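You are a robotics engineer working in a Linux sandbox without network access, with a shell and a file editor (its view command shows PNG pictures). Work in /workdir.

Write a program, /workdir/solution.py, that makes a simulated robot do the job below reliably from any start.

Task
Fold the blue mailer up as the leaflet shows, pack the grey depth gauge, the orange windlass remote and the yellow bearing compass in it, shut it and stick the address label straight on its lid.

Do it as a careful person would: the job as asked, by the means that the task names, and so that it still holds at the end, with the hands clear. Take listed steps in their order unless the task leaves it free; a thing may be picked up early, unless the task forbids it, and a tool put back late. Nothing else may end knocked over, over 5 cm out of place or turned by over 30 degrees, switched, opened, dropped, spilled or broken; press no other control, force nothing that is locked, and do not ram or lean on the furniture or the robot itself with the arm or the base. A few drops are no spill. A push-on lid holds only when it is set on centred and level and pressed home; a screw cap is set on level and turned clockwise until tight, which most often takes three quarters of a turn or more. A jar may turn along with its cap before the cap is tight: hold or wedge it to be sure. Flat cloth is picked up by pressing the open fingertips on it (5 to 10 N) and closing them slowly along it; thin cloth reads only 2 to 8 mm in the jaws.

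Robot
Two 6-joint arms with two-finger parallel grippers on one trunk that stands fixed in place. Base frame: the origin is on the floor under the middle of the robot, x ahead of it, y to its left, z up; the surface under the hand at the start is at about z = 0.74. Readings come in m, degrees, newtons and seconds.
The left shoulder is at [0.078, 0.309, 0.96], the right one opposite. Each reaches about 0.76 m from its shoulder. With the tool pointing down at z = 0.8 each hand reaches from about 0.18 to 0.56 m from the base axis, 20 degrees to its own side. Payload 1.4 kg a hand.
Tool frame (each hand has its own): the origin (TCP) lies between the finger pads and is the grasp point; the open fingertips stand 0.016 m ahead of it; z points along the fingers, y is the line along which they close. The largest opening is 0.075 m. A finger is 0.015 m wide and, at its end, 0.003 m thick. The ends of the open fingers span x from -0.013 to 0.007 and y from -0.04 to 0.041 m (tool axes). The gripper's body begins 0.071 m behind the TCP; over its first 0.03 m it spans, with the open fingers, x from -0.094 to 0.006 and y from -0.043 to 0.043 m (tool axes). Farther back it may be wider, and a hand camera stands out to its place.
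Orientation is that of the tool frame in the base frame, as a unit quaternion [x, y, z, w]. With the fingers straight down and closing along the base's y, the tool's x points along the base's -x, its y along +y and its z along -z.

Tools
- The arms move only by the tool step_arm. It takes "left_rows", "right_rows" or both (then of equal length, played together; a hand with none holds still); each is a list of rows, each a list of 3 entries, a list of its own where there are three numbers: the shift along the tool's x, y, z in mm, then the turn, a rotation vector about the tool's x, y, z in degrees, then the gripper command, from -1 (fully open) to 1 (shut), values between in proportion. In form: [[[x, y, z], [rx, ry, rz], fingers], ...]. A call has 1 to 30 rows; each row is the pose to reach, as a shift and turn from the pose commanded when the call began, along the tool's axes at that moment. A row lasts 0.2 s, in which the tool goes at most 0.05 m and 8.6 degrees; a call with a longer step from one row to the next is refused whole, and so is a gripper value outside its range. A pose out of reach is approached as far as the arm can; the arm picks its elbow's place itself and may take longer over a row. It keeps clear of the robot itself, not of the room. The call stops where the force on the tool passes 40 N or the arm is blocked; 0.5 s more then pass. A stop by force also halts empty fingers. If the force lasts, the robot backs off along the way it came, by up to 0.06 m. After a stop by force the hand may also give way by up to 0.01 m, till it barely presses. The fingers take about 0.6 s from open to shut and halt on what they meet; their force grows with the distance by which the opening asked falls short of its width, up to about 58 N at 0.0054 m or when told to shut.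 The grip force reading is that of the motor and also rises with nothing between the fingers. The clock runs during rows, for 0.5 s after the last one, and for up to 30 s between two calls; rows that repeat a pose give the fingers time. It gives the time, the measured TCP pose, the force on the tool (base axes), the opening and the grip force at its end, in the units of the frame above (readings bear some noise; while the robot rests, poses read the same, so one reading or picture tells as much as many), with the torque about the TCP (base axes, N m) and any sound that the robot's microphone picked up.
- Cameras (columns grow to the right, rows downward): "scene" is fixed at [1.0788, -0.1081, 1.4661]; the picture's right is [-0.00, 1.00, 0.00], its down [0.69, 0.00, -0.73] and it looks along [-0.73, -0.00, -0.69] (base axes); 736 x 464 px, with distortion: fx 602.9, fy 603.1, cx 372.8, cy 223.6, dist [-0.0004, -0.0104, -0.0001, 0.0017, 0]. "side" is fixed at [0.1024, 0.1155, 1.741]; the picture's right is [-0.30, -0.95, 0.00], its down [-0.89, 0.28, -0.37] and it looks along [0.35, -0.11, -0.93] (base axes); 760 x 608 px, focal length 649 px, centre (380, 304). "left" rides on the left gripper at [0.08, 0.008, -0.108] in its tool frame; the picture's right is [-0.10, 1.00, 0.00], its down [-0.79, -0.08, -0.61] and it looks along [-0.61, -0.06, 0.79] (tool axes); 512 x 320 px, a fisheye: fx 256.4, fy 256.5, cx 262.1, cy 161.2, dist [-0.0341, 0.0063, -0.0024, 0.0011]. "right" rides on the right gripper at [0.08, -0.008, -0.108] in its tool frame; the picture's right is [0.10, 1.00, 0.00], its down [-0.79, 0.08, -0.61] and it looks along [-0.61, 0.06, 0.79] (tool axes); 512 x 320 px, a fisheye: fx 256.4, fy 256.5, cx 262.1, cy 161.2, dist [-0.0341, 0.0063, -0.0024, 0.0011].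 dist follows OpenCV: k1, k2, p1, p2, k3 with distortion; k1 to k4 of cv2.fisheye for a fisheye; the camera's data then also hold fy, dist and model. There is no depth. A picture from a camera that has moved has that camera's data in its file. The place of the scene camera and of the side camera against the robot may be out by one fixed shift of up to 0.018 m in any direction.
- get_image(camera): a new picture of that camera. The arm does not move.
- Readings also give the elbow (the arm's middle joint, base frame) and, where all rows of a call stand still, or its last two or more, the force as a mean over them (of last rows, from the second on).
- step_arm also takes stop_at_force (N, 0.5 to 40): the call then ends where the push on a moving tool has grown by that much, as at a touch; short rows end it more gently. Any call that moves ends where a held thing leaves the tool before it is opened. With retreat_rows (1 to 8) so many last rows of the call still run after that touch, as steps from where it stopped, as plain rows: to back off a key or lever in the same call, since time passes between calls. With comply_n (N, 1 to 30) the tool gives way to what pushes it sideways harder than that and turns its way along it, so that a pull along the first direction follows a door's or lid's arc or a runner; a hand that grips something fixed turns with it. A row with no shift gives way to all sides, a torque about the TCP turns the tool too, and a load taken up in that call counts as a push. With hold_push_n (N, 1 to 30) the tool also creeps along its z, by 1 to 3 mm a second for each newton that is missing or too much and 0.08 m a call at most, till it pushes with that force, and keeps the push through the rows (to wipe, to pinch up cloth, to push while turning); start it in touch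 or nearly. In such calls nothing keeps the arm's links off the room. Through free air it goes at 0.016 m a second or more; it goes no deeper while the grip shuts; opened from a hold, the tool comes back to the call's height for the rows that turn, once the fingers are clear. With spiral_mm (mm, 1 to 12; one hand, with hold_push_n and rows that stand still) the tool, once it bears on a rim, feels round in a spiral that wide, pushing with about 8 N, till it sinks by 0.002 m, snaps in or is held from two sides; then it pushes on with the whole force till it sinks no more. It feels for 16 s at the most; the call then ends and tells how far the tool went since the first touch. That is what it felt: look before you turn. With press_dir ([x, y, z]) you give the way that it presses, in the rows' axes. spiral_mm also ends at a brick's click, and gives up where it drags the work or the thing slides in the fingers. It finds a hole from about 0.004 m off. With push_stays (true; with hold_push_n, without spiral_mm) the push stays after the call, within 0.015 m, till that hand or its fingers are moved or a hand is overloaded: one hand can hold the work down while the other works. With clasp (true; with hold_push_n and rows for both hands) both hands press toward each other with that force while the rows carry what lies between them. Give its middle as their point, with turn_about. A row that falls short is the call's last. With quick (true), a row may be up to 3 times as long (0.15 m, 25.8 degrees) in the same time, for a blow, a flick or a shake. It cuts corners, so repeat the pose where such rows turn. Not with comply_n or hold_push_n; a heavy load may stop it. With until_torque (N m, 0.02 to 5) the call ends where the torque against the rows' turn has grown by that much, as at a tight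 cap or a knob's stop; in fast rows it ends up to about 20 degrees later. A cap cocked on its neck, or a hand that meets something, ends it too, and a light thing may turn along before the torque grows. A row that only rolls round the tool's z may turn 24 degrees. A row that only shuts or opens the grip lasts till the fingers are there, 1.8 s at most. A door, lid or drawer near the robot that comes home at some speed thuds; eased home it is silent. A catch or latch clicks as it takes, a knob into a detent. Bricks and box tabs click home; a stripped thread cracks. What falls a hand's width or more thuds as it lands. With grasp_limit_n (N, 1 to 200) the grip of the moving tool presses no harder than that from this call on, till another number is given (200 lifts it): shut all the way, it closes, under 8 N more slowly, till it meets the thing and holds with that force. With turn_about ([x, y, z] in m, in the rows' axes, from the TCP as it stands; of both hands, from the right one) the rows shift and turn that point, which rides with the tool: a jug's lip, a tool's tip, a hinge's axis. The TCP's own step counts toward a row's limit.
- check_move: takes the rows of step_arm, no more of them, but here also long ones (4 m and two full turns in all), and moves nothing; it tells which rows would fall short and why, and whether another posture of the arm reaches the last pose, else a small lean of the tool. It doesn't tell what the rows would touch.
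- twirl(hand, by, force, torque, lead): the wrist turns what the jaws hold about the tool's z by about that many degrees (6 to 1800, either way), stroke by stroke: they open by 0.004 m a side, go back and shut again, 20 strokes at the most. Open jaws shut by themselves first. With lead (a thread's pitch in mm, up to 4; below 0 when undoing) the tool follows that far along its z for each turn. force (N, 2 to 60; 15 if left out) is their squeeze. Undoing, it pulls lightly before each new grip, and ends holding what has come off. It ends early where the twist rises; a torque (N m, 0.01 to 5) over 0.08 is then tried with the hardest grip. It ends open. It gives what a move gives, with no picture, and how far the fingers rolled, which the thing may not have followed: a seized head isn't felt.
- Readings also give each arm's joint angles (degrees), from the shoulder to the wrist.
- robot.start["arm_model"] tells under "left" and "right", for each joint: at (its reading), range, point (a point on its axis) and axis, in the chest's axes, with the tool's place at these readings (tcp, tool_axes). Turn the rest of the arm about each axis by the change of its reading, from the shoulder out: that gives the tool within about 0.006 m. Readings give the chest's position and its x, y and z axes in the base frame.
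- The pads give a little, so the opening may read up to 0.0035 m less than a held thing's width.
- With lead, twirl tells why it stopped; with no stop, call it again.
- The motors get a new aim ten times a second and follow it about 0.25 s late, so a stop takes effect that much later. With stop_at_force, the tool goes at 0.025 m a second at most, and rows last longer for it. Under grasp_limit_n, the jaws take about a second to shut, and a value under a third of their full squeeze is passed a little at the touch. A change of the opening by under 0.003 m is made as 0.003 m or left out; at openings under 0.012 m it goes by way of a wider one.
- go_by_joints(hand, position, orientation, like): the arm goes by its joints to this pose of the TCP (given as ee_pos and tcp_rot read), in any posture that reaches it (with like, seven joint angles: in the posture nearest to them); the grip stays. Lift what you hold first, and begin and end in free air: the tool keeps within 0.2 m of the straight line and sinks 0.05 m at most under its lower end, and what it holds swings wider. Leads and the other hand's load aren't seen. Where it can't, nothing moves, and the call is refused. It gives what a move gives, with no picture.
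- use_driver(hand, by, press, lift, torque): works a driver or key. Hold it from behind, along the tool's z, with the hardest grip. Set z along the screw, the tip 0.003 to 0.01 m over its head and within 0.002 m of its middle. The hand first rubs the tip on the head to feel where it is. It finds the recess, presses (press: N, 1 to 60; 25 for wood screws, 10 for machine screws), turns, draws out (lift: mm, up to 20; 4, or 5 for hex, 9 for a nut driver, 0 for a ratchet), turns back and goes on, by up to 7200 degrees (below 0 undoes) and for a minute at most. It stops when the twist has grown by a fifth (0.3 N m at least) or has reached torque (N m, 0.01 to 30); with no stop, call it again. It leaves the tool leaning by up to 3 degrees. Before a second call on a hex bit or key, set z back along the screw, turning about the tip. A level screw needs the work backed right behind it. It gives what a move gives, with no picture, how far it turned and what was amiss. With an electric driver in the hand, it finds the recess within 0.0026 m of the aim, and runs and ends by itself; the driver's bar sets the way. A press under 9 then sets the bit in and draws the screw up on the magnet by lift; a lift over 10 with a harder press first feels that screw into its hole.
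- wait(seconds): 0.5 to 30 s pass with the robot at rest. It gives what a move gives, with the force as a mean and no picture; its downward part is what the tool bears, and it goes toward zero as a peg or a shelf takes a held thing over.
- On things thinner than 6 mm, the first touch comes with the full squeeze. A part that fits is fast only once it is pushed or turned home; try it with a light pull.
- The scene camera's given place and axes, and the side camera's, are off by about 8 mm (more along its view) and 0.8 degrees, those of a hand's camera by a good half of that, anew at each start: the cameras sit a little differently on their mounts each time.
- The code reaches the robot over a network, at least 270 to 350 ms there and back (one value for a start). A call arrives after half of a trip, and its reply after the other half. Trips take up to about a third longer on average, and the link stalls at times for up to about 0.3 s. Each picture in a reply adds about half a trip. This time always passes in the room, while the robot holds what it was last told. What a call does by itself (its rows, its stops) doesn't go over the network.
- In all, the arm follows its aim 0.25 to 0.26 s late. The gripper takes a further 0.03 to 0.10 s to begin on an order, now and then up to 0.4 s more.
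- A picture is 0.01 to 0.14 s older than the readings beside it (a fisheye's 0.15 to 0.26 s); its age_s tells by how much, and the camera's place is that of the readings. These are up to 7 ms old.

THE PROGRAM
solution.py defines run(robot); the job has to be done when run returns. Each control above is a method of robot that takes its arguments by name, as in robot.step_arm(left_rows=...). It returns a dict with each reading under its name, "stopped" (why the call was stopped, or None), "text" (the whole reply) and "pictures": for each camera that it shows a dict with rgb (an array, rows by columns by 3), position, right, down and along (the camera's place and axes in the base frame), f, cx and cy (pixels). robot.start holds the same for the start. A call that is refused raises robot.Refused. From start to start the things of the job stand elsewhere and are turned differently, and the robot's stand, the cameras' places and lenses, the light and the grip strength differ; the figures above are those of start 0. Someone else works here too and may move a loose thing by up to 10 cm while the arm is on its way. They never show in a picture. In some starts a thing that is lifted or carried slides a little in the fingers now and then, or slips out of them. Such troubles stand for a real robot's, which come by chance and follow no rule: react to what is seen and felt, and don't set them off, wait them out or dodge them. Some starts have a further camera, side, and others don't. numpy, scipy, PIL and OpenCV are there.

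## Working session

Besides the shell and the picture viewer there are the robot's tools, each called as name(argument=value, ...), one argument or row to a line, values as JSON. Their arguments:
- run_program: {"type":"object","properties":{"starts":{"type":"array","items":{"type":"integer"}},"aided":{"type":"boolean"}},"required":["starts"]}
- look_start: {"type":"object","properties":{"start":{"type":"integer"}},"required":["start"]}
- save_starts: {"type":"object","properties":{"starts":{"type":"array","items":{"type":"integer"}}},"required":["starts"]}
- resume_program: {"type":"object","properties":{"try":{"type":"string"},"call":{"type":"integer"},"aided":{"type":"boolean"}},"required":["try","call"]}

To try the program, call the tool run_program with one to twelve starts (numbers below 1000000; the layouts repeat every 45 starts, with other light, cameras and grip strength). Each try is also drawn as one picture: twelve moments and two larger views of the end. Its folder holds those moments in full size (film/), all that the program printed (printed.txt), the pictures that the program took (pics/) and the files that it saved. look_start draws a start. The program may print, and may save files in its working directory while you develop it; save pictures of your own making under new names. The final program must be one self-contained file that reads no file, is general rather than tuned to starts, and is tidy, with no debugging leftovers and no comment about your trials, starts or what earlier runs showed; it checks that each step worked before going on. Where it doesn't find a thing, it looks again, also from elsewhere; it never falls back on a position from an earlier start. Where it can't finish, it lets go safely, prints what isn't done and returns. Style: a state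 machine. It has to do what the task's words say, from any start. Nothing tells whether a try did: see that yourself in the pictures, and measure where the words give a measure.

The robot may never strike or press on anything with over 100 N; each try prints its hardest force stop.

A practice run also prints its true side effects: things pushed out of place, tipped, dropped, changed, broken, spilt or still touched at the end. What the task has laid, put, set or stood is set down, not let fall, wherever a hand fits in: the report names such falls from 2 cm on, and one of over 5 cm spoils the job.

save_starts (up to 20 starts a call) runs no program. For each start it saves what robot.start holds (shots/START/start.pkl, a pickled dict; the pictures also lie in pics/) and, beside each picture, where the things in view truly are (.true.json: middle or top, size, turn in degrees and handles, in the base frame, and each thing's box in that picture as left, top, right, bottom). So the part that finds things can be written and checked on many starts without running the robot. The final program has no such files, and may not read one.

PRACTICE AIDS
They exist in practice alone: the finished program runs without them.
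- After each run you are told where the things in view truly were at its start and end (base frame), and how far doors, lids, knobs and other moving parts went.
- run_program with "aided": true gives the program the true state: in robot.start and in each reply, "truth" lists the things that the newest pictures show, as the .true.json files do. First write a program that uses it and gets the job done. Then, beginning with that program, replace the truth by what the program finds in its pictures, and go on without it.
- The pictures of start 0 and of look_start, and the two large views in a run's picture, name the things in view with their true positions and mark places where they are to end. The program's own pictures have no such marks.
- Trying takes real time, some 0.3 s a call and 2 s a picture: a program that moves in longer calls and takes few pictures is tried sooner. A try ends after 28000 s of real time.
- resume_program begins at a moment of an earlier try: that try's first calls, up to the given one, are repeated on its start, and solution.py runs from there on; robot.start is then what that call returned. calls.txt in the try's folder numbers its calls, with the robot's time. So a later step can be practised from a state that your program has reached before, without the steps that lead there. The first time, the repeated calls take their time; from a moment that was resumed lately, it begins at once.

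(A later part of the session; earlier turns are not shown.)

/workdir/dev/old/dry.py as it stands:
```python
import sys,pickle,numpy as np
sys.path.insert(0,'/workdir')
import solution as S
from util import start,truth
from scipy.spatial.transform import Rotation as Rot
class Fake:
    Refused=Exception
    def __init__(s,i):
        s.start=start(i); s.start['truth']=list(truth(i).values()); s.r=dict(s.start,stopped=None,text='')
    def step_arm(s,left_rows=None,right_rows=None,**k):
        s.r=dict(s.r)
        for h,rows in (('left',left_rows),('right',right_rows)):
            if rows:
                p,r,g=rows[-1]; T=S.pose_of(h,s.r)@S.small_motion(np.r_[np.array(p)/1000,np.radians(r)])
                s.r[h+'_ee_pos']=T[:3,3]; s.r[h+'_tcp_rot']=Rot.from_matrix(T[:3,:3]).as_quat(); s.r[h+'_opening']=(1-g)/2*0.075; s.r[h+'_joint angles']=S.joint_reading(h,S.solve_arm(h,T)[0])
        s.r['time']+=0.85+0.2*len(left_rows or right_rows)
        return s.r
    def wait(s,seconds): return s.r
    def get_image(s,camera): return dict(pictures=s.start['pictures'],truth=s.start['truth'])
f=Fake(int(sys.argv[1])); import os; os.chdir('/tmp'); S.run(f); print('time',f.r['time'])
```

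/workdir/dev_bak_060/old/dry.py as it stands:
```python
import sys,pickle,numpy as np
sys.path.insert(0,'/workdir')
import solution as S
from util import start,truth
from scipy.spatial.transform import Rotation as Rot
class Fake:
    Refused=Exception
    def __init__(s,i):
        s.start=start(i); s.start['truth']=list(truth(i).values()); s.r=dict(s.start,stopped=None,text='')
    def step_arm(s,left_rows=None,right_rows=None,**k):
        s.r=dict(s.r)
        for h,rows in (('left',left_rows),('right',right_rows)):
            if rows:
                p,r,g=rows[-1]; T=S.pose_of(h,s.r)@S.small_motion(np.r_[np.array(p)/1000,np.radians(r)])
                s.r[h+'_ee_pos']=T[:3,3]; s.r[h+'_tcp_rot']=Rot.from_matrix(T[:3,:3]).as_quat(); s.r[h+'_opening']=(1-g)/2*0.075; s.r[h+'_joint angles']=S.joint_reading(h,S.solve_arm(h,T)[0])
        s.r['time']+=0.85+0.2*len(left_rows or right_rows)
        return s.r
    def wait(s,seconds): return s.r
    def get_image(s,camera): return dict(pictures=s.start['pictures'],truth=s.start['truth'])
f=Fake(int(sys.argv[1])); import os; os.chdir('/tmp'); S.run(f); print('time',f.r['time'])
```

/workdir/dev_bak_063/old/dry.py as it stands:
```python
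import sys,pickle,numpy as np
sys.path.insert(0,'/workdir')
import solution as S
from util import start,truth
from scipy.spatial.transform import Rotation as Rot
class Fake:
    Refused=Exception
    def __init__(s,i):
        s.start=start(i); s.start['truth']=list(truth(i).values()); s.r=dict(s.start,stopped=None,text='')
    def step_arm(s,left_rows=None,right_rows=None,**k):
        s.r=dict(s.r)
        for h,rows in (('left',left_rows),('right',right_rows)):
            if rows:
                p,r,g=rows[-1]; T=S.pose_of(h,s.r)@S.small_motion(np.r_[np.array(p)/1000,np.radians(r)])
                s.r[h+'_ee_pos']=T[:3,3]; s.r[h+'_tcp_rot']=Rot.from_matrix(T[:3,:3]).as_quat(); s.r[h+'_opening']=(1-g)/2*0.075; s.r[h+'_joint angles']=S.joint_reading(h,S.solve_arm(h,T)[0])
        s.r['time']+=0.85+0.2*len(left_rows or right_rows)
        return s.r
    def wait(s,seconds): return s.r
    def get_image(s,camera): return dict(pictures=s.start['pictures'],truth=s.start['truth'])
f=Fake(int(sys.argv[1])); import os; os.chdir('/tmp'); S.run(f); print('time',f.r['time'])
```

```bash
cd /workdir/dev; cat p40_arm.py p42_room.py
```

```text
# ---------------------------------------------------------------- moving the arms

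STIFFNESS = np.radians([80, 80, 80, 10, 10, 10.0])
FRICTION = np.array([0.16, 0.38, 0.25, 0.24, 0.26, 0.22])
SLACK = np.array([0.15, 0.15, 0.2, 0.25, 0.2, 0.25])
SAG = np.array([0, 0.05, 0.08, 0.45, 0.28, 0])
LINK_MASSES = np.array([0, 1.2, 0.98, 0.47, 0.36, 0.6])
LINK_CENTRES = np.array([(0, 0, 0), (0, 0, 0.13), (0.12, 0, 0.05), (0.06, 0, 0.05), (0.03, 0, 0), (0.08, 0, 0)])


class Setback(Exception):
    """A step did not go as it should."""


def gravity_torque(frames):
    borne = np.triu(np.ones((6, 6))) * LINK_MASSES
    centres = borne @ carry(frames[..., :6, :, :], LINK_CENTRES)
    twists = joint_twists(frames)
    return -9.81 * (twists[..., 2] * borne.sum(1) + (twists[..., 3:] * cross(centres, Z)).sum(-1))


class Step:
    """A true pose of the tool with its opening, and the force that the point `at` is to exert there.

    `card` is the mailer as it will then be, `touch` names the panels that the fingers may touch, and `told` is the
    opening asked for where it differs from the one expected. A step that is `loose` does not move with the mailer.
    """

    loose = False

    def __init__(self, pose, opening, force=(0, 0, 0), at=None, card=None, touch=(), told=None, moment=(0, 0, 0)):
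        self.pose, self.opening, self.force, self.moment = pose, opening, np.asarray(force, float), np.asarray(moment, float)
        self.at = carry(pose, (0, 0, TIP)) if at is None else at
        self.card, self.touch, self.told = card, touch, opening if told is None else told

    def boosted(self, factor):
        return Step(self.pose, self.opening, self.force * factor, self.at, self.card, self.touch, self.told, self.moment)

    def moved(self, m):
        m = np.eye(4) if self.loose else m
        return Step(m @ self.pose, self.opening, turned(m, self.force), carry(m, self.at), self.card, self.touch, self.told,
                    turned(m, self.moment))

    def yielding(self, frames):
        """How far each joint's aim has to lie beyond its place for the force."""
        return (joint_torques(frames, self.at, self.force) + (joint_twists(frames)[..., 3:] * self.moment[..., None, :]).sum(-1)) / STIFFNESS


class Arm:
    """One arm: what it was last told, and how its readings relate to where it truly is."""

    def __init__(self, hand, reading):
        self.hand = hand
        self.nominal, self.true = Linkage(hand), Linkage(hand)
        self.read(reading)
        self.aim, self.grip = self.reading.copy(), self.opening
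        self.errors = np.array([np.zeros(6), SAG])
        self.mount = np.eye(4)
        self.seen, self.trim, self.heading, self.load, self.bias = np.zeros((5, 6))
        self.goal, self.step, self.adrift = self.reading.copy(), None, False

    def read(self, reading):
        self.reading = self.nominal.solve(pose_of(self.hand, reading))[0]
        self.opening = reading[self.hand + '_opening']
        self.squeeze = reading[self.hand + '_grasp_force']
        self.force = np.array(reading[self.hand + '_ft_force'])

    def error(self, q):
        """How far the joints truly are from these readings: by a fixed amount, and by the weight on each."""
        return self.errors[0] + self.errors[1] * gravity_torque(self.nominal.frames(q)) + self.seen

    def joints_at(self, q):
        return q + self.error(q)

    def reading_at(self, joints):
        return joints - self.error(joints - self.errors[0])

    @property
    def joints(self):
        return self.joints_at(self.reading)

    @property
    def pose(self):
        return self.true.tool(self.joints)

    @property
    def meant(self):
        """The true pose that the arm was last sent to."""
        return self.true.tool(self.joints_at(self.goal))

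    def row(self, goal, load, opening):
        """The aim that brings the joints to goal against their friction and a load."""
        self.heading = np.where(abs(goal - self.goal) > 0.02, np.sign(goal - self.goal), self.heading)
        self.goal, self.load = goal, load
        return np.clip(goal + load + self.trim + FRICTION * self.heading, JOINT_LOW + 0.3, JOINT_HIGH - 0.3), opening

    def resync(self):
        self.aim, self.goal = self.reading.copy(), self.reading.copy()
        self.heading, self.load = np.zeros((2, 6))
        self.adrift = True


class Motion:
    """Plays steps on the robot and keeps both arms' state."""

    def __init__(self, robot):
        self.robot, self.reply, self.clicks = robot, robot.start, 0
        self.arms = {hand: Arm(hand, robot.start) for hand in SIDE}

    def order(self, tool, **arguments):
        try:
            self.reply = reply = getattr(self.robot, tool)(**arguments)
        except self.robot.Refused as refusal:
            for hand in SIDE:
                if hand + '_rows' in arguments:
                    self.arms[hand].resync()
            raise Setback(f'a move was refused: {refusal}')
        self.clicks += sum(line.count('click') for line in reply['text'].splitlines() if line.startswith('heard'))
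        for arm in self.arms.values():
            arm.read(reply)

    def wait(self, seconds):
        self.order('wait', seconds=seconds)

    def anchor(self, hand):
        """In free air: tells the robot outright where the arm is to be, so that both count their moves from there."""
        arm = self.arms[hand]
        arm.resync()
        pose = arm.nominal.tool(arm.aim)
        with contextlib.suppress(Setback):
            self.order('go_by_joints', hand=hand, position=pose[:3, 3].tolist(), like=self.reply[hand + '_joint angles'],
                       orientation=Rotation.from_matrix(pose[:3, :3]).as_quat().tolist())
            arm.trim, arm.adrift = np.zeros(6), False

    def rows_for(self, paths, speed, rate):
        """The rows for each hand, and for each row the number of the step that it leads to."""
        rows, numbers, shares = {hand: [] for hand in paths}, [], np.linspace(0, 1, 5)[:, None]
        for k in range(max(len(path) for path in paths.values())):
            legs, count = {}, 1
            for hand, path in paths.items():
                arm, step = self.arms[hand], path[min(k, len(path) - 1)]
                joints = arm.true.solve(step.pose)[0]
                goal, load = arm.reading_at(joints), step.yielding(arm.true.frames(joints))
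                arm.bias = arm.bias * load.any()
                load = load + arm.bias
                legs[hand] = (arm.goal, goal, arm.load, load, step.told)
                for extra, most, most_turn in ((0, speed, rate), (1, 0.035, 6.5)):
                    poses = arm.nominal.tool((arm.goal + extra * arm.load) * (1 - shares) + (goal + extra * load) * shares)
                    way, angle = 4 * np.max(apart(poses[:-1], poses[1:]), axis=1)
                    count = max(count, math.ceil(max(way / most, angle / most_turn) - 0.01))
            for hand, (a, b, load_a, load_b, opening) in legs.items():
                for t in np.arange(1, count + 1) / count:
                    rows[hand].append(self.arms[hand].row(a + t * (b - a), load_a + t * (load_b - load_a), opening))
            numbers += [k] * count
        return rows, numbers

    def play(self, paths, speed=0.03, rate=6.5, slips=0, **options):
        """Goes through the steps of one or both hands.

        speed (m) and rate (degrees) are the most for one row; slips is how often a hold may be lost on the way.
        """
        rows, numbers = self.rows_for(paths, speed, rate)
        for k in range(0, len(numbers), 30):
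            call = {}
            for hand, aims in rows.items():
                arm = self.arms[hand]
                back = inverse(arm.nominal.tool(arm.aim))
                moves = [(back @ arm.nominal.tool(q), opening) for q, opening in aims[k:k + 30]]
                call[hand + '_rows'] = [[(m[:3, 3] * 1000).tolist(), np.degrees(rotvec(m[:3, :3])).tolist(),
                                         float(np.clip(1 - 2 * opening / OPEN, -1, 1))] for m, opening in moves]
                arm.aim, arm.grip = aims[k:k + 30][-1]
            self.order('step_arm', **call, **options)
            if self.reply['stopped'] or 'out of reach' in self.reply['text']:
                holds = {hand: [arm.step] for hand, arm in self.arms.items() if hand not in paths and arm.load.any()}
                for hand in SIDE if self.reply['stopped'] else paths:
                    self.arms[hand].resync()
                slip = re.search(r'row (\d+).*left the tool', self.reply['stopped'] or '')
                if slip and slips:
                    rest = {hand: path[min(numbers[k + int(slip[1]) - 1], len(path) - 1):] for hand, path in paths.items()}
                    return self.play(rest | holds, speed, rate, slips - 1, **options)
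                raise Setback(self.reply['stopped'] or 'the arm fell short of a pose')
        for hand, path in paths.items():
            self.arms[hand].step = path[-1]

    def move(self, hand, steps, **options):
        self.play({hand: steps if isinstance(steps, list) else [steps]}, **options)

    def bear(self, hand, steps, boost=1.0, **options):
        """Goes through steps that push on something, with as much more or less force as it takes to keep up."""
        arm = self.arms[hand]
        for step in steps:
            self.move(hand, step.boosted(boost), **options)
            if size(step.force) > 0.5:
                torques = joint_torques(arm.true.frames(arm.joints), step.at, step.force)
                lack = torques @ (arm.goal - arm.reading) / (torques @ (torques / STIFFNESS))
                boost = float(np.clip(boost + 0.5 * lack, 0.3, 2.2))
        return boost

    def follow(self, paths, within=0.0015, **options):
        """Goes through the steps one by one, and makes up for what the first hand lags behind them."""
        arm = self.arms[next(iter(paths))]
        for steps in zip(*paths.values()):
            for attempt in range(3):
                self.play({name: [step] for name, step in zip(paths, steps)}, **options)
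                if size(carry(arm.pose, (0, 0, TIP)) - carry(arm.meant, (0, 0, TIP))) < within:
                    break
                arm.bias = np.clip(arm.bias + 0.7 * (arm.goal - arm.reading), -3, 3)

    def settle(self, hands, within=0.0012):
        """In free air: takes up what the joints still lack of their goal."""
        for attempt in range(3):
            paths = {}
            for hand in hands:
                arm = self.arms[hand]
                pose, (way, angle) = arm.meant, apart(arm.pose, arm.meant)
                lack = arm.goal - arm.reading
                if abs(lack).max() > 4:
                    arm.resync()
                    paths[hand] = [Step(pose, arm.grip)]
                elif way > within or angle > 0.6:
                    arm.trim = np.clip(arm.trim + 0.8 * lack, -2, 2)
                    arm.goal = np.where(abs(lack) > 0.08, arm.reading, arm.goal)
                    paths[hand] = [Step(pose, arm.grip)]
            if not paths:
                return
            self.play(paths)


# ---------------------------------------------------------------- keeping clear
# Margins are scaled so that 0 is a touch or a limit and 1 is comfortable.

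BERTH = np.r_[np.clip(0.25 * (TIP - SHUT_HAND[:, 2]), 0.004, 0.012), np.full(sum(len(b) for _, b in ARM), 0.015)]
FINGERS, FINGERTIPS = np.flatnonzero(JAW), np.flatnonzero(SHUT_HAND[:, 2] > 0.005)
FAR = 0.03


def nearby(columns, corners):
    """The indices of the balls, given as rows of x, y, z and radius, that may be near the hull of the corners."""
    low, high = corners.min(0) - FAR, corners.max(0) + FAR
    near = np.flatnonzero(columns[2] - columns[3] < high[2])
    for k in (1, 0):
        near = near[abs(columns[k, near] - (low[k] + high[k]) / 2) - columns[3, near] < (high[k] - low[k]) / 2]
    return near


def clearance(balls, others):
    """The least gap between each of a stack of sets of balls and one other set."""
    if others.ndim > 2:
        return ball_gap(balls, others)
    columns = balls.reshape(-1, 4).T.astype(np.float32, order='C')
    gaps = np.full(columns.shape[1], 2 * FAR)
    for radius in np.unique(others[:, 3]):
        centres = others[others[:, 3] == radius, :3].astype(np.float32)
        near = nearby(columns, np.vstack([centres - radius, centres + radius]))
        own = columns.take(near, 1)
        squares = (np.c_[-2 * centres, (centres ** 2).sum(1)] @ np.vstack([own[:3], np.ones_like(own[0])])).min(0)
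        gaps[near] = np.minimum(gaps[near], np.sqrt(abs(squares + (own[:3] ** 2).sum(0))) - radius - own[3])
    return gaps.reshape(balls.shape[:-1]).min(-1)


def card_gaps(balls, frames, spared=()):
    """For each ball the gap to the nearest panel; the panels that are spared do not count for the fingers."""
    columns, corners = balls.reshape(-1, 4).T.copy(), carry(frames[LOOP_PANEL], LOOP_PLACE)
    gaps, index = np.full(columns.shape[1], FAR), nearby(columns, corners)
    columns, finger = columns.take(index, 1), index % balls.shape[-2] < len(FINGERS)
    for k, (name, m, bounds) in enumerate(zip(NAMES, frames, BOUNDS)):
        near = nearby(columns, corners[LOOP_PANEL == k])
        near = near[~finger[near]] if name in spared else near
        local = m[:3, :3].T @ (columns[:3].take(near, 1) - m[:3, 3:])
        beside, above = (bounds[:, :2] @ local[:2] - bounds[:, 2:]).max(0), abs(local[2] - CARD / 2) - CARD / 2
        gap = np.hypot(np.maximum(beside, 0), np.maximum(above, 0)) - columns[3, near]
        gaps[index[near]] = np.minimum(gaps[index[near]], gap)
    return gaps.reshape(balls.shape[:-1])


class Posture:
    """An arm at some true joint angles: where it is, and where the robot's own guard takes it to be."""

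    def __init__(self, arm, joints, opening, load=0, held=None):
        aim = arm.reading_at(joints) + load
        frames = arm.true.frames(joints)
        self.margin = (joint_margin(aim) - 1.5) / 10
        self.balls, self.told = arm_balls(frames, opening), arm_balls(arm.nominal.frames(aim), opening)
        self.held = None if held is None else moved_balls(frames[..., 6, :, :], held)

    def margin_to(self, other):
        gap = np.minimum(clearance(self.balls, other.balls) - 0.002, clearance(self.told, other.told) - 0.007)
        if self.held is not None:
            gap = np.minimum(gap, clearance(self.held, other.balls))
        return gap / 0.015


class Room:
    """What the arms must keep clear of: the table, the robot itself, and boxes around the things on the table."""

    def __init__(self):
        self.boxes = {}
        self.edge = 0.0  # the x of the table's near edge

    def add(self, name, place, half):
        corners = np.array([(x, y, z) for x in (-1, 1) for y in (-1, 1) for z in (-1, 1)]) * half
        self.boxes[name] = (inverse(place), np.array(half), carry(place, corners))

    def remove(self, *names):
        for name in names:
            self.boxes.pop(name, None)

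    def gaps(self, balls):
        """For each ball the gap to the nearest box."""
        flat = balls.reshape(-1, 4)
        columns, gaps = flat.T.copy(), np.minimum(box_gaps(flat, *BASE), FAR)
        for back, half, corners in self.boxes.values():
            near = nearby(columns, corners)
            gaps[near] = np.minimum(gaps[near], box_gaps(moved_balls(back, flat[near]), (0, 0, 0), half))
        return gaps.reshape(balls.shape[:-1])

    def margins(self, posture, card, other, touch=(), moved=np.eye(4)):
        """[..., 6]: margins to the joints' ends, the robot, the other arm, the things, the table and the (moved) card."""
        balls, told = posture.balls, posture.told[..., :HAND, :]
        own = np.minimum(box_gaps(told, *BASE), box_gaps(told, *TRUNK)).min(-1)
        own = np.minimum(own, ball_gap(told, posture.told[..., HAND:HAND + 6, :])) - 0.007
        things, table = self.gaps(balls) - 0.002, balls[..., 2] - balls[..., 3] - TABLE
        panels = card_gaps(moved_balls(inverse(moved), balls), card, touch)
        if touch:
            table[..., FINGERTIPS] = panels[..., FINGERTIPS] = 1
        things, table, panels = ((gaps / BERTH).min(-1) for gaps in (things, table, panels))
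        if posture.held is not None:
            held = posture.held
            things = np.minimum(things, self.gaps(held).min(-1) / 0.012)
            table = np.minimum(table, (held[..., 2] - held[..., 3] - TABLE).min(-1) / 0.012)
            panels = np.minimum(panels, card_gaps(held, card).min(-1) / 0.012)
        return vector(posture.margin, own / 0.012, 2 if other is None else posture.margin_to(other), things, table, panels)

    def route(self, arm, end, opening, card, other, held=None):
        """True joint angles to go through from where the arm is to end, or None."""
        def margin(joints):
            return self.margins(Posture(arm, joints, opening, held=held), card, other)[..., 1:].min(-1)

        ends = np.array([arm.joints_at(arm.goal), end])
        end_poses, end_margins = arm.true.tool(ends), margin(ends) - 0.15

        def clear(a, b):
            joints = np.linspace(a, b, int(abs(b - a).sum() / 2.5) + 3)
            way, angle = apart(arm.true.tool(joints)[:, None], end_poses)
            return (margin(joints) > np.minimum((end_margins + 12 * way + 0.01 * angle).min(1), 1.3)).all()

        if clear(*ends):
            return [end]
        random = np.random.default_rng(0)
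        trees = [[[ends[0]]], [[end]]]
        for attempt in range(400):
            own, facing = trees[attempt % 2], trees[1 - attempt % 2]
            branch = own[int(random.random() ** 2 * len(own))]
            pose = arm.true.tool(branch[-1])
            way = unit(random.normal(size=3) * min(1.0, attempt / 20) + Z - pose[:3, 2]) * random.uniform(0.03, 0.2)
            joints, stretch = arm.true.solve(shift(*way) @ pose)
            if len(branch) > 1:
                joints[3:] += random.random() ** 2 * (facing[0][0] - joints)[3:]
            joints = np.clip(joints, JOINT_LOW + 10, JOINT_HIGH - 10)
            if stretch < 3 or not clear(branch[-1], joints):
                continue
            own.append(branch + [joints])
            for far in sorted(facing, key=lambda b: abs(b[-1] - joints).sum())[:3]:
                if clear(joints, far[-1]):
                    path = own[-1] + far[::-1]
                    return (path[::-1] if attempt % 2 else path)[1:]
        return None


def optimise(rate, low, high, random, count=240, rounds=5):
    """The best of many tries within the bounds; rate gives the score of each row of a stack of them."""
    low, high = np.array(low, float), np.array(high, float)
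    tries = random.uniform(low, high, (2 * count, len(low)))
    scores = rate(tries)
    for k in range(rounds):
        best = np.argsort(-scores)[:max(4, 30 >> k)]
        noise = random.normal(size=(count, len(low))) * (high - low) * 0.16 * 0.65 ** k
        new = np.clip(tries[random.choice(best, count)] + noise * (random.random(noise.shape) < 0.7), low, high)
        tries, scores = np.vstack([tries[best], new]), np.r_[scores[best], rate(new)]
    return tries[scores.argmax()], scores.max()
```

```bash
cd /workdir/dev; cat p58_label.py; cat p50_work.py
```

```text
# ---------------------------------------------------------------- ways to handle the label

LABEL_SPOT, LABEL_HOLD, LABEL_DROOP = (0.0, -0.02, 0.0703), -0.035, 6
LABEL_BALLS = vector([0, 0.03, 0.03], [0, -0.02, 0.02], 0, 0.015)


def label_grip(across, askew, pitch, flip):
    """The tool's pose in the label's frame when it holds the end that stands out from the feeder."""
    rotation = turn(Y, pitch) @ turn(Z, askew) @ turn(Y, -90) @ leaning(90 * sign(flip))
    return tool_at(rotation, vector(LABEL_HOLD, across, 0), (0.001, 0, TIP))


def label_point(pitch):
    """Pitches the label's far end down about the line where it is held."""
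    return hinge(vector(LABEL_HOLD, 0, 0), Y, pitch)


def peel(mailer, place, across, askew, pitch, flip):
    """Takes the label by its free end and peels it off the feeder."""
    pose, gap = place @ label_grip(across, askew, pitch, flip), 0.02
    margins = [(0.031 - abs(across)) / 0.005, (0.04 + across * np.sign(askew) - 0.03 * abs(np.sin(np.radians(askew)))) / 0.03]
    lift = [place @ shift(0.1 * length, 0, 0.45 * length) @ inverse(place) @ pose for length in (0.02, 0.05, 0.08)]
    return Manoeuvre(
        margins=margins, hover=[Step(place @ shift(-0.03, 0, 0.03 * np.tan(np.radians(pitch))) @ inverse(place) @ pose, gap, card=mailer)],
        enter=[Step(pose, gap, card=mailer)], shut=[Step(pose, 0)] * 2,
        lift=[Step(up, 0) for up in lift] + [Step(shift(0, 0, 0.035) @ lift[-1], 0, card=mailer)])


def label_held(across, askew, pitch, flip):
    """The tool's pose in the frame of the label once that is off the feeder and lies in the plane of the jaws."""
    return label_point(-pitch) @ label_grip(across, askew, pitch, flip)


def apply_label(mailer, grip, about, slope):
    """Lays the held label on the lid, far end first, and draws the finger out from under it."""
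    spot = mailer.place @ frame(turn(Z, 90 + 90 * sign(about)), LABEL_SPOT)

    def step(share, up, opening=0.0, back=0.0, touch=('lid',)):
        rise, length = np.radians(share * slope), LABEL.half[0] - LABEL_HOLD
        pose = spot @ shift(length * (1 - np.cos(rise)), 0, length * np.sin(rise) + up) @ label_point(slope) @ grip
        return Step(backed_off(pose, back), opening, card=mailer, touch=touch)

    return Manoeuvre(
        liking=-((slope - 15) / 40) ** 2, hover=[step(1, 0.02, touch=())],
        lower=[step(1, 0.003), step(0.7, 0.003), step(0.4, 0.003), step(0, 0.004)],
        leave=[step(0, 0.007, 0.008), step(0, 0.001, 0.008, 0.025), step(0, 0.02, 0.008, 0.035, ())])


def dab(mailer, place, flip, lean):
    """Presses a label that lies on the lid down with both fingertips, a finger's width at a time."""
    rotation, opening = leaning(90 + 90 * sign(flip), 0, lean), 0.034

    def step(along, up=0.0, force=0.0, card=None):
        pose = place @ tool_at(rotation, vector(along, 0, up), vector(corner(lean), 0, TIP))
        return Step(pose, opening, -force * Z, card=card, touch=['lid'])

    spots = np.linspace(-0.038, 0.038, 8)
    return Manoeuvre(
        liking=-(lean / 20) ** 2, hover=[step(spots[0], 0.02, card=mailer)],
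        work=[s for along in spots for s in (step(along, 0.006), step(along), step(along, 0, 6), step(along, 0, 6),
                                             step(along), step(along, 0.006))],
        leave=[step(spots[-1], 0.006, card=mailer), step(spots[-1], 0.04)])


# ---------------------------------------------------------------- moving about and watching the mailer

MOST_LAG = 0.145  # an arm that gives way farther than this under a load counts as blocked


def level_doubt(place, metres, degrees):
    return free_twists(place[:3, 3], (metres, metres, 0), (0, 0, degrees))


def merit(margins, liking):
    least = margins.min(-1)
    return np.minimum(least, 0.9) + 0.3 * np.clip(margins, -3, 1.6).mean(-1) + liking * np.clip(least + 0.5, 0, 1)


class Manoeuvre:
    """Named lists of steps, and further margins and a liking by which to choose among such manoeuvres.

    snug is by how much less than the usual margin it may come near the card.
    """

    def __init__(self, margins=(), liking=0.0, snug=0.0, **parts):
        self.parts, self.margins, self.liking, self.snug = parts, margins, liking, snug

    def __getitem__(self, name):
        return self.parts[name]

    @property
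    def steps(self):
        """The steps that are to be checked for room."""
        return [step for part in self.parts.values() for step in part if step.card is not None]


class Errand:
    """What a hand is to do: build makes the manoeuvre from numbers within bounds, for the things as then known."""

    def __init__(self, hand, build, bounds, numbers=None, margin=None):
        self.hand, self.build, self.bounds, self.numbers, self.margin = hand, build, bounds, numbers, margin

    def __call__(self):
        return self.build(*self.numbers)


class Workplace:
    """The robot, the room and the mailer as they are known, and the ways to move among them and look again."""

    def __init__(self, robot):
        self.motion = Motion(robot)
        self.arms = self.motion.arms
        self.eyes = Eyes(self.motion)
        self.room = Room()
        self.random = np.random.default_rng(0)
        self.mailer = None
        self.locked = []  # the side walls whose tabs are home

    def posture(self, hand):
        arm = self.arms[hand]
        return Posture(arm, arm.joints_at(arm.goal), max(arm.opening, arm.grip), arm.load)

    def sweep(self, errand, around=None):
        """All the room that an arm takes on an errand, as one posture; or else only so much room around its fingers."""
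        arm, steps = self.arms[errand.hand], errand().steps
        posture = Posture(arm, np.array([arm.true.solve(step.pose)[0] for step in steps]),
                          np.array([step.opening for step in steps]))
        keep = [0] if around else np.r_[0:len(FINGERS):3, len(FINGERS):posture.balls.shape[1]]
        posture.balls, posture.told = (balls[:, keep].reshape(-1, 4) + (0, 0, 0, around or 0) for balls in (posture.balls, posture.told))
        return posture

    def margins(self, hand, manoeuvre, other=None, moved=np.eye(4)):
        """[try, margin]: the least margins of a stack of manoeuvres, were they moved along with the mailer."""
        arm, steps = self.arms[hand], [step.moved(moved) for step in manoeuvre.steps]
        solved = [arm.true.solve(step.pose) for step in steps]
        reach = np.min([np.minimum(joint_margin(joints) + 4, stretch - 3) for joints, stretch in solved], 0) / 10
        least = np.full(reach.shape + (6,), 2.0)
        least[:, 0] = reach
        near = reach >= min(0, np.median(reach))
        least[~near, 1:], moved = -3, np.broadcast_to(moved, reach.shape + (4, 4))[near]
        for step, (joints, _) in zip(steps, solved):
            load = step.yielding(arm.true.frames(joints))
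            posture = Posture(arm, joints[near], np.broadcast_to(step.opening, reach.shape)[near], load[near])
            least[near] = np.minimum(least[near], self.room.margins(posture, step.card.frames(), other, step.touch, moved))
            if load.any():
                lag = size(arm.true.tool(joints + load)[..., :3, 3] - step.pose[..., :3, 3])
                least[:, 0] = np.minimum(least[:, 0], (MOST_LAG - lag) / 0.035)
                inside = step.at[..., 0] - abs(step.pose[..., 0, 1]) * step.opening / 2 - self.room.edge
                least[:, 4] = np.minimum(least[:, 4], np.where(step.force[..., 2] < -3, inside / 0.015, 2))
        least[:, 5] += manoeuvre.snug
        return np.column_stack([least] + [np.broadcast_to(margin, reach.shape) for margin in manoeuvre.margins])

    def plan(self, errand, other=None):
        """The errand with its best numbers and its least margin; other is the posture to keep clear of."""
        def rate(tries):
            manoeuvre = errand.build(*tries.T)
            return merit(self.margins(errand.hand, manoeuvre, other), manoeuvre.liking)

        best = optimise(rate, *zip(*errand.bounds), self.random)[0]
        return Errand(errand.hand, errand.build, errand.bounds, best,
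                      self.margins(errand.hand, errand.build(*best[:, None]), other).min())

    def travel(self, hand, pose, opening, held=None, settle=True):
        """Takes a hand through free air to a pose; held is what it carries, as balls in the tool's frame."""
        arm = self.arms[hand]
        if arm.adrift:
            self.motion.anchor(hand)
        if arm.grip > opening + 0.01:
            self.motion.move(hand, Step(arm.meant, opening))
        way, angle = apart(arm.meant, pose)
        if way > 0.12 or angle > 25:
            arm.seen = np.zeros(6)
        route = self.room.route(arm, arm.true.solve(pose)[0], max(opening, arm.opening), self.mailer.frames(),
                                self.posture(OTHER[hand]), held)
        if route is None:
            raise Setback(f'no free way for the {hand} hand')
        self.motion.move(hand, [Step(arm.true.tool(joints), opening) for joints in route])
        if settle:
            self.motion.settle([hand])

    @staticmethod
    def berth(hand):
        """Where a hand waits, its camera toward the mailer."""
        return frame(leaning(-70 * SIDE[hand], 0, -10), (0.31, 0.36 * SIDE[hand], 0.97))

    def parked(self, hand):
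        return Posture(self.arms[hand], self.arms[hand].true.solve(self.berth(hand))[0], OPEN)

    def park(self, hand):
        arm = self.arms[hand]
        if apart(arm.meant, self.berth(hand))[0] > 0.02:
            self.travel(hand, self.berth(hand), arm.grip if arm.grip > 0.005 else 0.02, settle=False)

    def gaze(self, hand, point, worth):
        """A view from where a hand's camera looks at a point, if there is room; worth rates the views that it could have."""
        arm, opening = self.arms[hand], 0.02
        yaw, about_x, about_y, distance, off = self.random.uniform((-180, -50, -50, 0.19, 12), (180, 50, 40, 0.36, 42), (2000, 5)).T
        rotation = leaning(yaw, about_x, about_y)
        way = turned(rotation, turned(turn(Y, -off), Z))
        poses = tool_at(rotation, point - scaled(way, distance), CAMERA)
        margins = self.margins(hand, Manoeuvre(hover=[Step(poses, opening, card=self.mailer)]), self.posture(OTHER[hand])).min(1)
        poses = poses[(margins > 1.2) & (way[:, 2] < -0.4)][:50]
        if len(poses):
            ways = abs(arm.true.solve(poses)[0] - arm.joints).sum(1)
            best = np.argmax([worth(view) for view in self.eyes.imagine(hand, poses, opening)] * (1 - ways / 1500))
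            self.travel(hand, poses[best], opening, settle=False)
        return self.eyes.view(hand)

    def behold(self, hand, point, bearing=-Z, radius=0.05):
        """A free view of what lies round a point, if it can be along the given bearing."""
        card, ring = self.mailer.frames(), point + 0.005 * Z + radius * np.vstack([turned(turn(Z, np.arange(0, 360, 45)), X), 0 * X])

        def worth(view):
            seen = view.shows(view.project(ring), 20) & ~view.hidden(ring) & (first_hits(card, view.eye, ring)[0] > 0.995)
            return (2 + unit(point - view.eye) @ bearing) * (0.1 + seen.mean())

        return self.gaze(hand, point, worth)

    def look(self, views, metres=0.003, degrees=1.0, doubts=(), ranges=()):
        """Fits the mailer to the views. It is taken to be that near to where it was, and its folds within their doubts;
        but it may have been moved farther, and the folds that have ranges may be anywhere within them."""
        fast = [name for side in self.locked for name in wall_parts(side) + ears_of(side) + ['front', 'back']]
        doubts = dict.fromkeys(NAMES[1:], 0.7) | dict.fromkeys(fast, 0.0) | dict.fromkeys(ranges, 7) | dict(doubts)

        def fitted(mailer, wider=1.0):
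            return Fit(mailer, views, level_doubt(mailer.place, wider * metres, wider * degrees), doubts)

        fit = fitted(self.mailer)
        if fit.quality < 0.6:
            other = fitted(seek(views, self.mailer, 0.12, 40, {}, self.random), 2)
            fit = other if other.quality > fit.quality + 0.1 else fit

        def better(other):
            """Whether another fit matches clearly more edges and covers no less of the blue."""
            return other.score > fit.score + 20 and np.diff(coverage(views, [fit.mailer, other.mailer]))[0] > -0.0002

        if len(ranges) > 1 and not all(fit.shows(name) for name in ranges):
            other = fitted(seek(views, fit.mailer, 0.003, 1, ranges, self.random))
            fit = other if better(other) else fit
        for name, (low, high) in dict(ranges).items():
            for angle in np.linspace(low + 4, high - 4, 2 + int((high - low) / 22)):
                if abs(angle - fit.mailer.folds[name]) > 9:
                    other = fitted(fit.mailer.folded({name: angle}))
                    if other.shows(name) and low - 5 < other.mailer.folds[name] < high + 5 and better(other):
                        fit = other
        if fit.quality < 0.35:
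            raise Setback('the mailer is not where it was')
        self.eyes.learn(fit)
        self.mailer = fit.mailer.folded({name: self.mailer.folds[name] for name in ranges if not fit.shows(name)})
        return fit

    def measure(self, hands, ranges):
        """Finds the angles of creases within their ranges, from further places where the first views do not tell."""
        views = self.eyes.views(hands[0], 'scene')
        for attempt in range(2 + len(ranges)):
            fit = self.look(views, 0.005, 2, ranges=ranges)
            unclear = [name for name in ranges if not fit.shows(name)]
            if not unclear or attempt > len(ranges):
                return unclear
            name, frames = unclear[attempt % len(unclear)], self.mailer.frames()
            flap = Flap(self.mailer, name)
            views.append(self.gaze(hands[attempt % len(hands)], flap.point(flap.middle, flap.length / 2), lambda view: (
                insight(view, frames, name) * min(min(size(view.eye - old.eye), 0.15) for old in views))))

    def sights_of(self, hand, count):
        """Joint angles from which a hand's camera looks at the blank."""
        yaw, about_x, about_y, u, v, height = self.random.uniform(
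            (-180, -45, -40, -0.08, -0.06, 0.18), (180, 45, 35, 0.16, 0.14, 0.3), (60 * count, 6)).T
        rotation = leaning(yaw, about_x, about_y)
        gaze = turned(rotation, (-0.61, 0, 0.79))
        eye = carry(self.mailer.place, vector(u, SIDE[hand] * v, 0)) + scaled(gaze, height / gaze[:, 2])
        joints, stretch = self.arms[hand].true.solve(tool_at(rotation, eye, CAMERA))
        good = (gaze[:, 2] < -0.6) & (rotation[:, 2, 2] < -0.6) & (np.minimum(joint_margin(joints), stretch) > 8)
        return joints[good][:count]

    def next_sights(self, seen):
        """For both hands at once: the sights most unlike those so far that a straight move leads to."""
        card, choices = self.mailer.frames(), []
        starts = {hand: arm.joints_at(arm.goal) for hand, arm in self.arms.items()}
        for pair in zip(*(self.sights_of(hand, 400) for hand in SIDE)):
            ends = dict(zip(SIDE, pair))
            postures = {hand: Posture(self.arms[hand], np.linspace(starts[hand], ends[hand], 16), OPEN) for hand in SIDE}
            margins = np.min([self.room.margins(postures[hand], card, postures[OTHER[hand]])[:, 1:].min(1)
                              for hand in SIDE], 0)
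            if margins[-1] > 1.6 and margins.min() > min(1.6, margins[0] - 0.1):
                novelty = sum(min([80.0] + [size(ends[hand] - old[hand]) for old in seen]) for hand in SIDE)
                choices.append((novelty - 0.25 * max(abs(ends[hand] - starts[hand]).sum() for hand in SIDE), ends))
                if len(choices) == 6:
                    break
        if not choices:
            raise Setback('no free place to look at the blank from')
        return max(choices, key=lambda choice: choice[0])[1]

    def find_blank(self):
        """Finds the flat blank with the fixed cameras, and keeps the hands well away from what stands round it."""
        views = self.eyes.views(*self.eyes.fixed)
        place = search(views, BLANK, TABLE, 0.006, 4)[0]
        fit = Fit(Mailer(place), views, level_doubt(place, 0.012, 2.5), {})
        if fit.quality < 0.35:
            raise Setback('the flat mailer is not to be seen')
        self.mailer, middle = fit.mailer, on_table(spot_of(fit.mailer.place) * (1, 1, 0))
        self.room.add('leaflet', middle @ shift(0.32, 0, 0) @ LEAFLET_BOX, (0.1, 0.35, 0.16))
        self.room.add('board', middle, (0.5, 0.2, 0.015))
        self.room.add('basket', middle @ shift(0.15, 0.5, 0), (0.35, 0.32, 0.1))
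        self.room.add('feeder', middle @ shift(0.15, -0.42, 0), (0.35, 0.26, 0.09))

    def calibrate(self):
        """Looks at the flat blank from many sides with both hands, to learn where the hands truly are."""
        before, seen, views = self.eyes.view('scene'), [], []
        for _ in range(8):
            seen.append(self.next_sights(seen))
            try:
                self.motion.play({hand: [Step(arm.true.tool(seen[-1][hand]), OPEN)] * 2 for hand, arm in self.arms.items()},
                                 speed=0.035)
            except Setback:
                for hand in SIDE:
                    self.motion.anchor(hand)
            views += self.eyes.views(*SIDE)
        for hand in SIDE:
            self.park(hand)
        views += self.eyes.views(*self.eyes.fixed)
        first, after = Fit(self.mailer, [before], np.zeros((6, 0)), {}, rounds=11).views[0], copy.copy(self.eyes.last['scene'])
        after.pose, after.slack = first.pose, first.slack[:, :0]
        fit = Fit(self.mailer, [after], level_doubt(self.mailer.place, 0.02, 4), {}, rounds=11)
        way, angle = apart(self.mailer.place, fit.mailer.place)
        if len(fit.matched) > 30 and (way > 0.005 or angle > 1.5 or fit.quality < 0.35):
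            raise Setback('the blank has moved')
        self.mailer = Mailer(self.eyes.calibrate(self.mailer.place, views + [before]))
```

```bash
cd /workdir/dev; cat t93.py; export OMP_NUM_THREADS=1 OPENBLAS_NUM_THREADS=1; python3 t93.py 072 2>&1 | cut -c1-220; cat dry.py
```

```text
from lib import *
import sys
for run in sorted(glob.glob('/workdir/runs/%s_start*'%sys.argv[1])):
    C=pickle.load(open(run+'/calls.pkl','rb')); L=logs(os.path.basename(run)); lines=open(run+'/trace.txt').read().split('\n')
    for k,c in enumerate(C):
        if c['tool']=='step_arm' and c['stack'][1:3]==['move','rake_item'] and C[k-1]['stack'][2]!='rake_item':
            l=[l for l in L if l['n']<c['n']][-1]; name=l['state']['item']
            a=[t for l in L if l['n']<c['n'] for t in l['truth'] or [] if t['name']==name][-1]; b=[t for l in L if l['n']>c['n'] for t in l['truth'] or [] if t['name']==name][0]
            i=max(i for i,s in enumerate(lines) if (m:=re.match(r'\s+(\d+) sight',s)) and int(m[1])<c['n'])
            R=[s for s in lines[:i] if re.match(r'  rake \S+ \[[\d.]+, ',s)][-1]
            A=c['arms']['left']; d=1000*(carry(A['pose'],(0,0,TIP))-carry(A['meant'],(0,0,TIP)))
            print(os.path.basename(run)[9:],c['n'],name.split()[-1],a['centre'][:2],a['yaw'],R[2:R.rindex('[')],'moved',(1000*(np.array(b['centre'])-a['centre'])[:2]).round(),'turn',b['yaw']-a['yaw'],'rows',c['rows']['left'],d.round(),A['force'].round())
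12 731 gauge [0.633, 0.177] -94.0 rake 1.2 [90.0, 0.099, 0.03] [-0.906, -5.197, 5.654, -39.395]  moved [-36.   3.] turn 4.0 rows 30 [  3.   1. -14.] [-0.  0. -1.]
12 743 gauge [0.597, 0.18] -90.0 rake 1.2 [90.0, 0.066, 0.03] [-0.563, -0.409, 7.324, -30.267]  moved [-37.  -3.] turn 11.0 rows 27 [ 2.  1. -1.] [-1. -1.  0.]
12 753 gauge [0.56, 0.177] -79.0 rake 1.0 [0.0, 0.055, 0.03] [-1.0, -8.0, -8.0, -8.112]  moved [ 3. 39.] turn -10.0 rows 24 [ 1. -5.  1.] [ 3. -1. -1.]
13 751 remote [0.571, 0.118] -87.0 rake 1.1 [90.0, 0.04, 0.03] [-1.0, -3.314, 6.668, -23.086]  moved [-24.  -2.] turn 2.0 rows 22 [-1.  2. -0.] [-1.  0. -1.]
13 764 remote [0.547, 0.116] -85.0 rake 0.9 [0.0, 0.046, 0.03] [0.941, -8.0, 1.625, 10.724]  moved [ 1. 23.] turn -2.0 rows 22 [-2. -6.  2.] [ 1.  1. -0.]
13 806 gauge [0.661, 0.117] -94.0 rake 1.2 [90.0, 0.14, 0.03] [-0.723, -8.0, 8.0, -47.326]  moved [-16.   1.] turn 2.0 rows 30 [ 12.  -3. -35.] [1. 0. 0.]
13 820 gauge [0.645, 0.118] -92.0 rake 1.2 [90.0, 0.124, 0.03] [-0.85, -5.697, 5.706, -43.037]  moved [-18.  -1.] turn 3.0 rows 30 [ -4.  -1. -34.] [ 1. -0. -0.]
13 834 gauge [0.627, 0.117] -89.0 rake 1.2 [90.0, 0.106, 0.03] [-0.453, -4.362, 6.692, -38.617]  moved [-74. -11.] turn 25.0 rows 30 [  3.   4. -18.] [ 1. -0. -0.]
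13 848 gauge [0.553, 0.106] -64.0 rake 1.0 [180.0, 0.05, 0.03] [1.0, -8.0, -5.781, -7.591]  moved [ 13. -25.] turn -5.0 rows 24 [ 1.  4. -1.] [ 0.  0. -0.]
13 860 gauge [0.566, 0.081] -69.0 rake 1.2 [90.0, 0.052, 0.03] [-0.344, -8.0, 8.0, -38.444]  moved [-21. -11.] turn 4.0 rows 24 [ 1.  3. -1.] [-0.  0. -0.]
15 626 gauge [0.408, 0.19] 85.0 rake 0.6 [0.0, 0.05, 0.03] [0.794, 5.857, 8.0, 3.307]  moved [ 5. 35.] turn -1.0 rows 24 [ 0. -0.  1.] [-0. -1.  0.]
18 706 remote [0.443, 0.234] -84.0 rake 1.0 [270.0, 0.051, 0.03] [0.51, -7.406, 0.828, -3.348]  moved [27.  3.] turn -6.0 rows 24 [-1. -1.  0.] [ 0. -2. -0.]
20 665 gauge [0.589, 0.168] -95.0 rake 1.1 [90.0, 0.048, 0.03] [-0.549, -1.813, 2.493, -27.022]  moved [-28.   3.] turn 2.0 rows 24 [ 1.  3. -1.] [-1. -0. -1.]
24 818 remote [0.423, 0.131] -87.0 rake 1.0 [0.0, 0.034, 0.0] [0.993, -34.014, 29.434, -13.607]  moved [ 0. 16.] turn 1.0 rows 20 [-1. -2.  1.] [-0. -1. -1.]
25 757 gauge [0.524, 0.101] -99.0 rake 1.0 [0.0, 0.046, 0.03] [0.467, -6.545, 4.847, 0.468]  moved [ 8. 27.] turn -4.0 rows 22 [-2. -4. -2.] [-0. -0.  0.]
25 794 remote [0.435, 0.11] -92.0 rake 1.0 [270.0, 0.076, 0.03] [0.348, 6.394, 6.059, -2.702]  moved [58. -3.] turn 2.0 rows 28 [-2. -6. -1.] [ 1. -0. -1.]
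25 807 remote [0.493, 0.107] -90.0 rake 0.9 [0.0, 0.039, 0.03] [0.868, -8.0, -5.689, 10.899]  moved [ 0. 13.] turn -2.0 rows 22 [ 0. -4.  0.] [ 1. -1.  0.]
27 729 remote [0.486, 0.114] -89.0 rake 0.9 [0.0, 0.041, 0.03] [1.0, -8.0, -6.586, 9.31]  moved [ 1. 28.] turn -1.0 rows 22 [-1. -2.  0.] [-2. -0. -0.]
27 771 gauge [0.576, 0.108] -96.0 rake 1.2 [90.0, 0.065, 0.03] [-0.066, -2.326, 5.718, -32.813]  moved [-37.   0.] turn 11.0 rows 26 [ 2.  2. -1.] [ 1. -0. -0.]
27 782 gauge [0.539, 0.108] -85.0 rake 1.0 [180.0, 0.066, 0.03] [0.542, -6.084, -8.0, -8.211]  moved [ 11. -45.] turn 3.0 rows 26 [1. 1. 2.] [ 2.  0. -0.]
27 795 gauge [0.55, 0.063] -82.0 rake 1.0 [180.0, 0.022, 0.03] [0.91, -8.0, -8.0, -8.076]  moved [ 1. -9.] turn -3.0 rows 18 [-0.  1. -4.] [-1.  0. -1.]
27 807 gauge [0.551, 0.054] -85.0 rake 0.9 [0.0, 0.11, 0.0] [1.0, -21.168, 24.867, 24.207]  moved [-3. 33.] turn 1.0 rows 30 [ -1.  -3. -17.] [-2.  1.  1.]
27 818 gauge [0.548, 0.087] -84.0 rake 1.0 [180.0, 0.047, 0.03] [0.97, -8.0, -8.0, -8.084]  moved [  6. -25.] turn -2.0 rows 22 [ 2.  3. -1.] [-1.  1. -1.]
27 830 gauge [0.554, 0.062] -86.0 rake 0.9 [180.0, 0.022, 0.03] [0.988, -3.265, -8.0, -8.164]  moved [ 2. -8.] turn 1.0 rows 18 [ 1.  1. -2.] [-0.  0.  0.]
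33 676 remote [0.581, 0.126] -85.0 rake 0.8 [0.0, 0.042, 0.03] [0.282, -5.399, 8.0, 21.655]  moved [ 0. 17.] turn -2.0 rows 22 [-2. -3. -3.] [ 1. -0. -1.]
33 710 remote [0.581, 0.143] -87.0 rake 1.1 [90.0, 0.049, 0.03] [-0.142, -3.622, 5.873, -25.507]  moved [-26.  -2.] turn 2.0 rows 24 [-0.  3. -3.] [0. 0. 0.]
33 722 remote [0.555, 0.141] -85.0 rake 0.9 [0.0, 0.026, 0.03] [0.573, -8.0, 3.629, 10.389]  moved [0. 8.] turn -1.0 rows 20 [ 1.  0. -0.] [ 4. -1. -1.]
33 762 gauge [0.671, 0.128] -92.0 rake 0.9 [90.0, 0.151, 0.03] [-0.118, -7.983, 8.0, -48.364]  moved [-16.  -1.] turn 4.0 rows 30 [ 30.  -1. -33.] [ 1. -0. -1.]
33 777 gauge [0.655, 0.127] -88.0 rake 1.2 [90.0, 0.132, 0.03] [-0.025, -7.875, 8.0, -46.18]  moved [-24.  -2.] turn 5.0 rows 30 [  1.  -0. -33.] [ 1. -1. -0.]
33 790 gauge [0.631, 0.125] -83.0 rake 1.0 [180.0, 0.076, 0.0] [0.27, -33.567, -22.99, 9.267]  moved [ 11. -54.] turn 1.0 rows 28 [2. 5. 1.] [-4.  0. -0.]
33 801 gauge [0.642, 0.071] -82.0 rake 1.2 [90.0, 0.087, 0.03] [-0.129, -8.0, 8.0, -47.477]  moved [-21.  -5.] turn 6.0 rows 30 [-1.  0. -1.] [ 0. -0. -1.]
33 814 gauge [0.621, 0.066] -76.0 rake 1.2 [90.0, 0.037, 0.03] [-0.8, -8.0, 7.917, -43.651]  moved [-15.  -4.] turn 2.0 rows 22 [-0.  2. -2.] [1. 0. 0.]
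from lib import *
import multiprocessing as mp, sys
TH=pickle.load(open('things.pkl','rb')); PEEK=False
class Nobody:
    dry=1
    class Refused(Exception): pass
    def __init__(s,i): s.start=start(i)
def order(s,tool,**k):
    s.robot.n+=1; s.reply=dict(s.reply,stopped=None,text='')
    for h,a in s.arms.items():
        if tool=='step_arm' and h+'_rows' in k:
            a.reading=a.goal.copy(); j=s.robot.job
            a.opening=max(a.grip,a.opening if j.carrier==h and a.grip==0 and j.item else 0)
            if k.get('rate')==1.5: s.clicks+=1
Motion.order=order
_play=Motion.play
def play(s,paths,**k):
    _play(s,paths,**k)
    for h,p in paths.items():
        if p[-1].told!=p[-1].opening: s.arms[h].opening=float(p[-1].opening)
    if k.get('grasp_limit_n')==6: s.clicks+=1
Motion.play=play
class F:
    quality=1
    def shows(s,n): return True
class Dry(Dev):
    def survey(j):
        i=j.i=I[0]; T=truth(i); B,m,L,q,c=TH[i]
        j.mailer=Mailer(on_table((*T['blue mailer']['centre'][:2],T['blue mailer']['yaw']+90))); j.eyes.calibrated=True
        for h in SIDE:
            v=j.eyes.last[h]=View(j.eyes.robot.start['pictures'][h]); v.camera=h; v.nominal=inverse(j.arms[h].nominal.tool(j.arms[h].reading))@v.pose
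        j.eyes.view=lambda c:j.eyes.imagine(c,[j.arms[c].pose],0.02)[0] if c in SIDE else None
        if i in(3,16,21): L=frame(np.eye(3),({3:.69,16:.635,21:.635}[i],-.05,TABLE))
        j.note('board',B); j.note('leaflet',L); t=T['address label']; j.note('label',frame(turn(Z,t['yaw']+90),(*t['centre'][:2],FEEDER_TOP)))
        for n in ITEMS: j.note(n,frame(turn(Z,T[n]['yaw']),(*T[n]['centre'][:2],BOARD_TOP)))
        j.room.edge=pickle.load(open('edges.pkl','rb'))[i]; P('edge',j.room.edge)
        j.wish=vector(0.385,min(B[1,3]-0.34,-0.06),5)
        if len(sys.argv)>3:
            j.mailer=Mailer(on_table((.37,min(B[1,3]-.25,0),0)),{n:90. for n in NAMES[1:] if 'wing' not in n and n not in('lid','tuck')}|{'front':88,'back':88.5,'left top':80,'right top':80,'left inner':100,'right inner':100}); j.locked=list(SIDE); return 'lock the walls'
        return 'crease the flaps'
    def look(j,views,*a,**k): f=F(); f.views=views; return f
    def sight(j,name,views): j.note(name,j.places[name]); return True
    def check_grip(j,*a): return True
    def check_lid(j): j.unsure={}
    def grasp(j,hand,steps,force=25,thinnest=0): Job.grasp(j,hand,steps,force,-1)
refine=lambda views,shape,place,*a,**k:(place,1)
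freeze=lambda j:None
I=[0]; OUT=[None]
def P(*a): LINES.append(' '.join(str(x) for x in a)); print(LINES[-1],file=OUT[0],flush=True)
import lib; lib.P=P; lib.refine=refine; lib.freeze=freeze; lib.PEEK=False
def one(i):
    I[0]=i; LINES.clear(); t=time.process_time(); OUT[0]=open('/workdir/dev/dry/%d.txt'%i,'w')
    j,state,sets=drive(Nobody(i),cls=Dry,until=sys.argv[2] if len(sys.argv)>2 else 'done',patience=5)
    return '%d %s calls %d slides %d cpu %.0f %s'%(i,state,j.motion.robot.n,sum('slide True' in l for l in LINES),time.process_time()-t,sets)
if __name__=='__main__':
    with mp.Pool(2) as pool:
        for r in pool.imap(one,eval(sys.argv[1])): print(r,flush=True)
```

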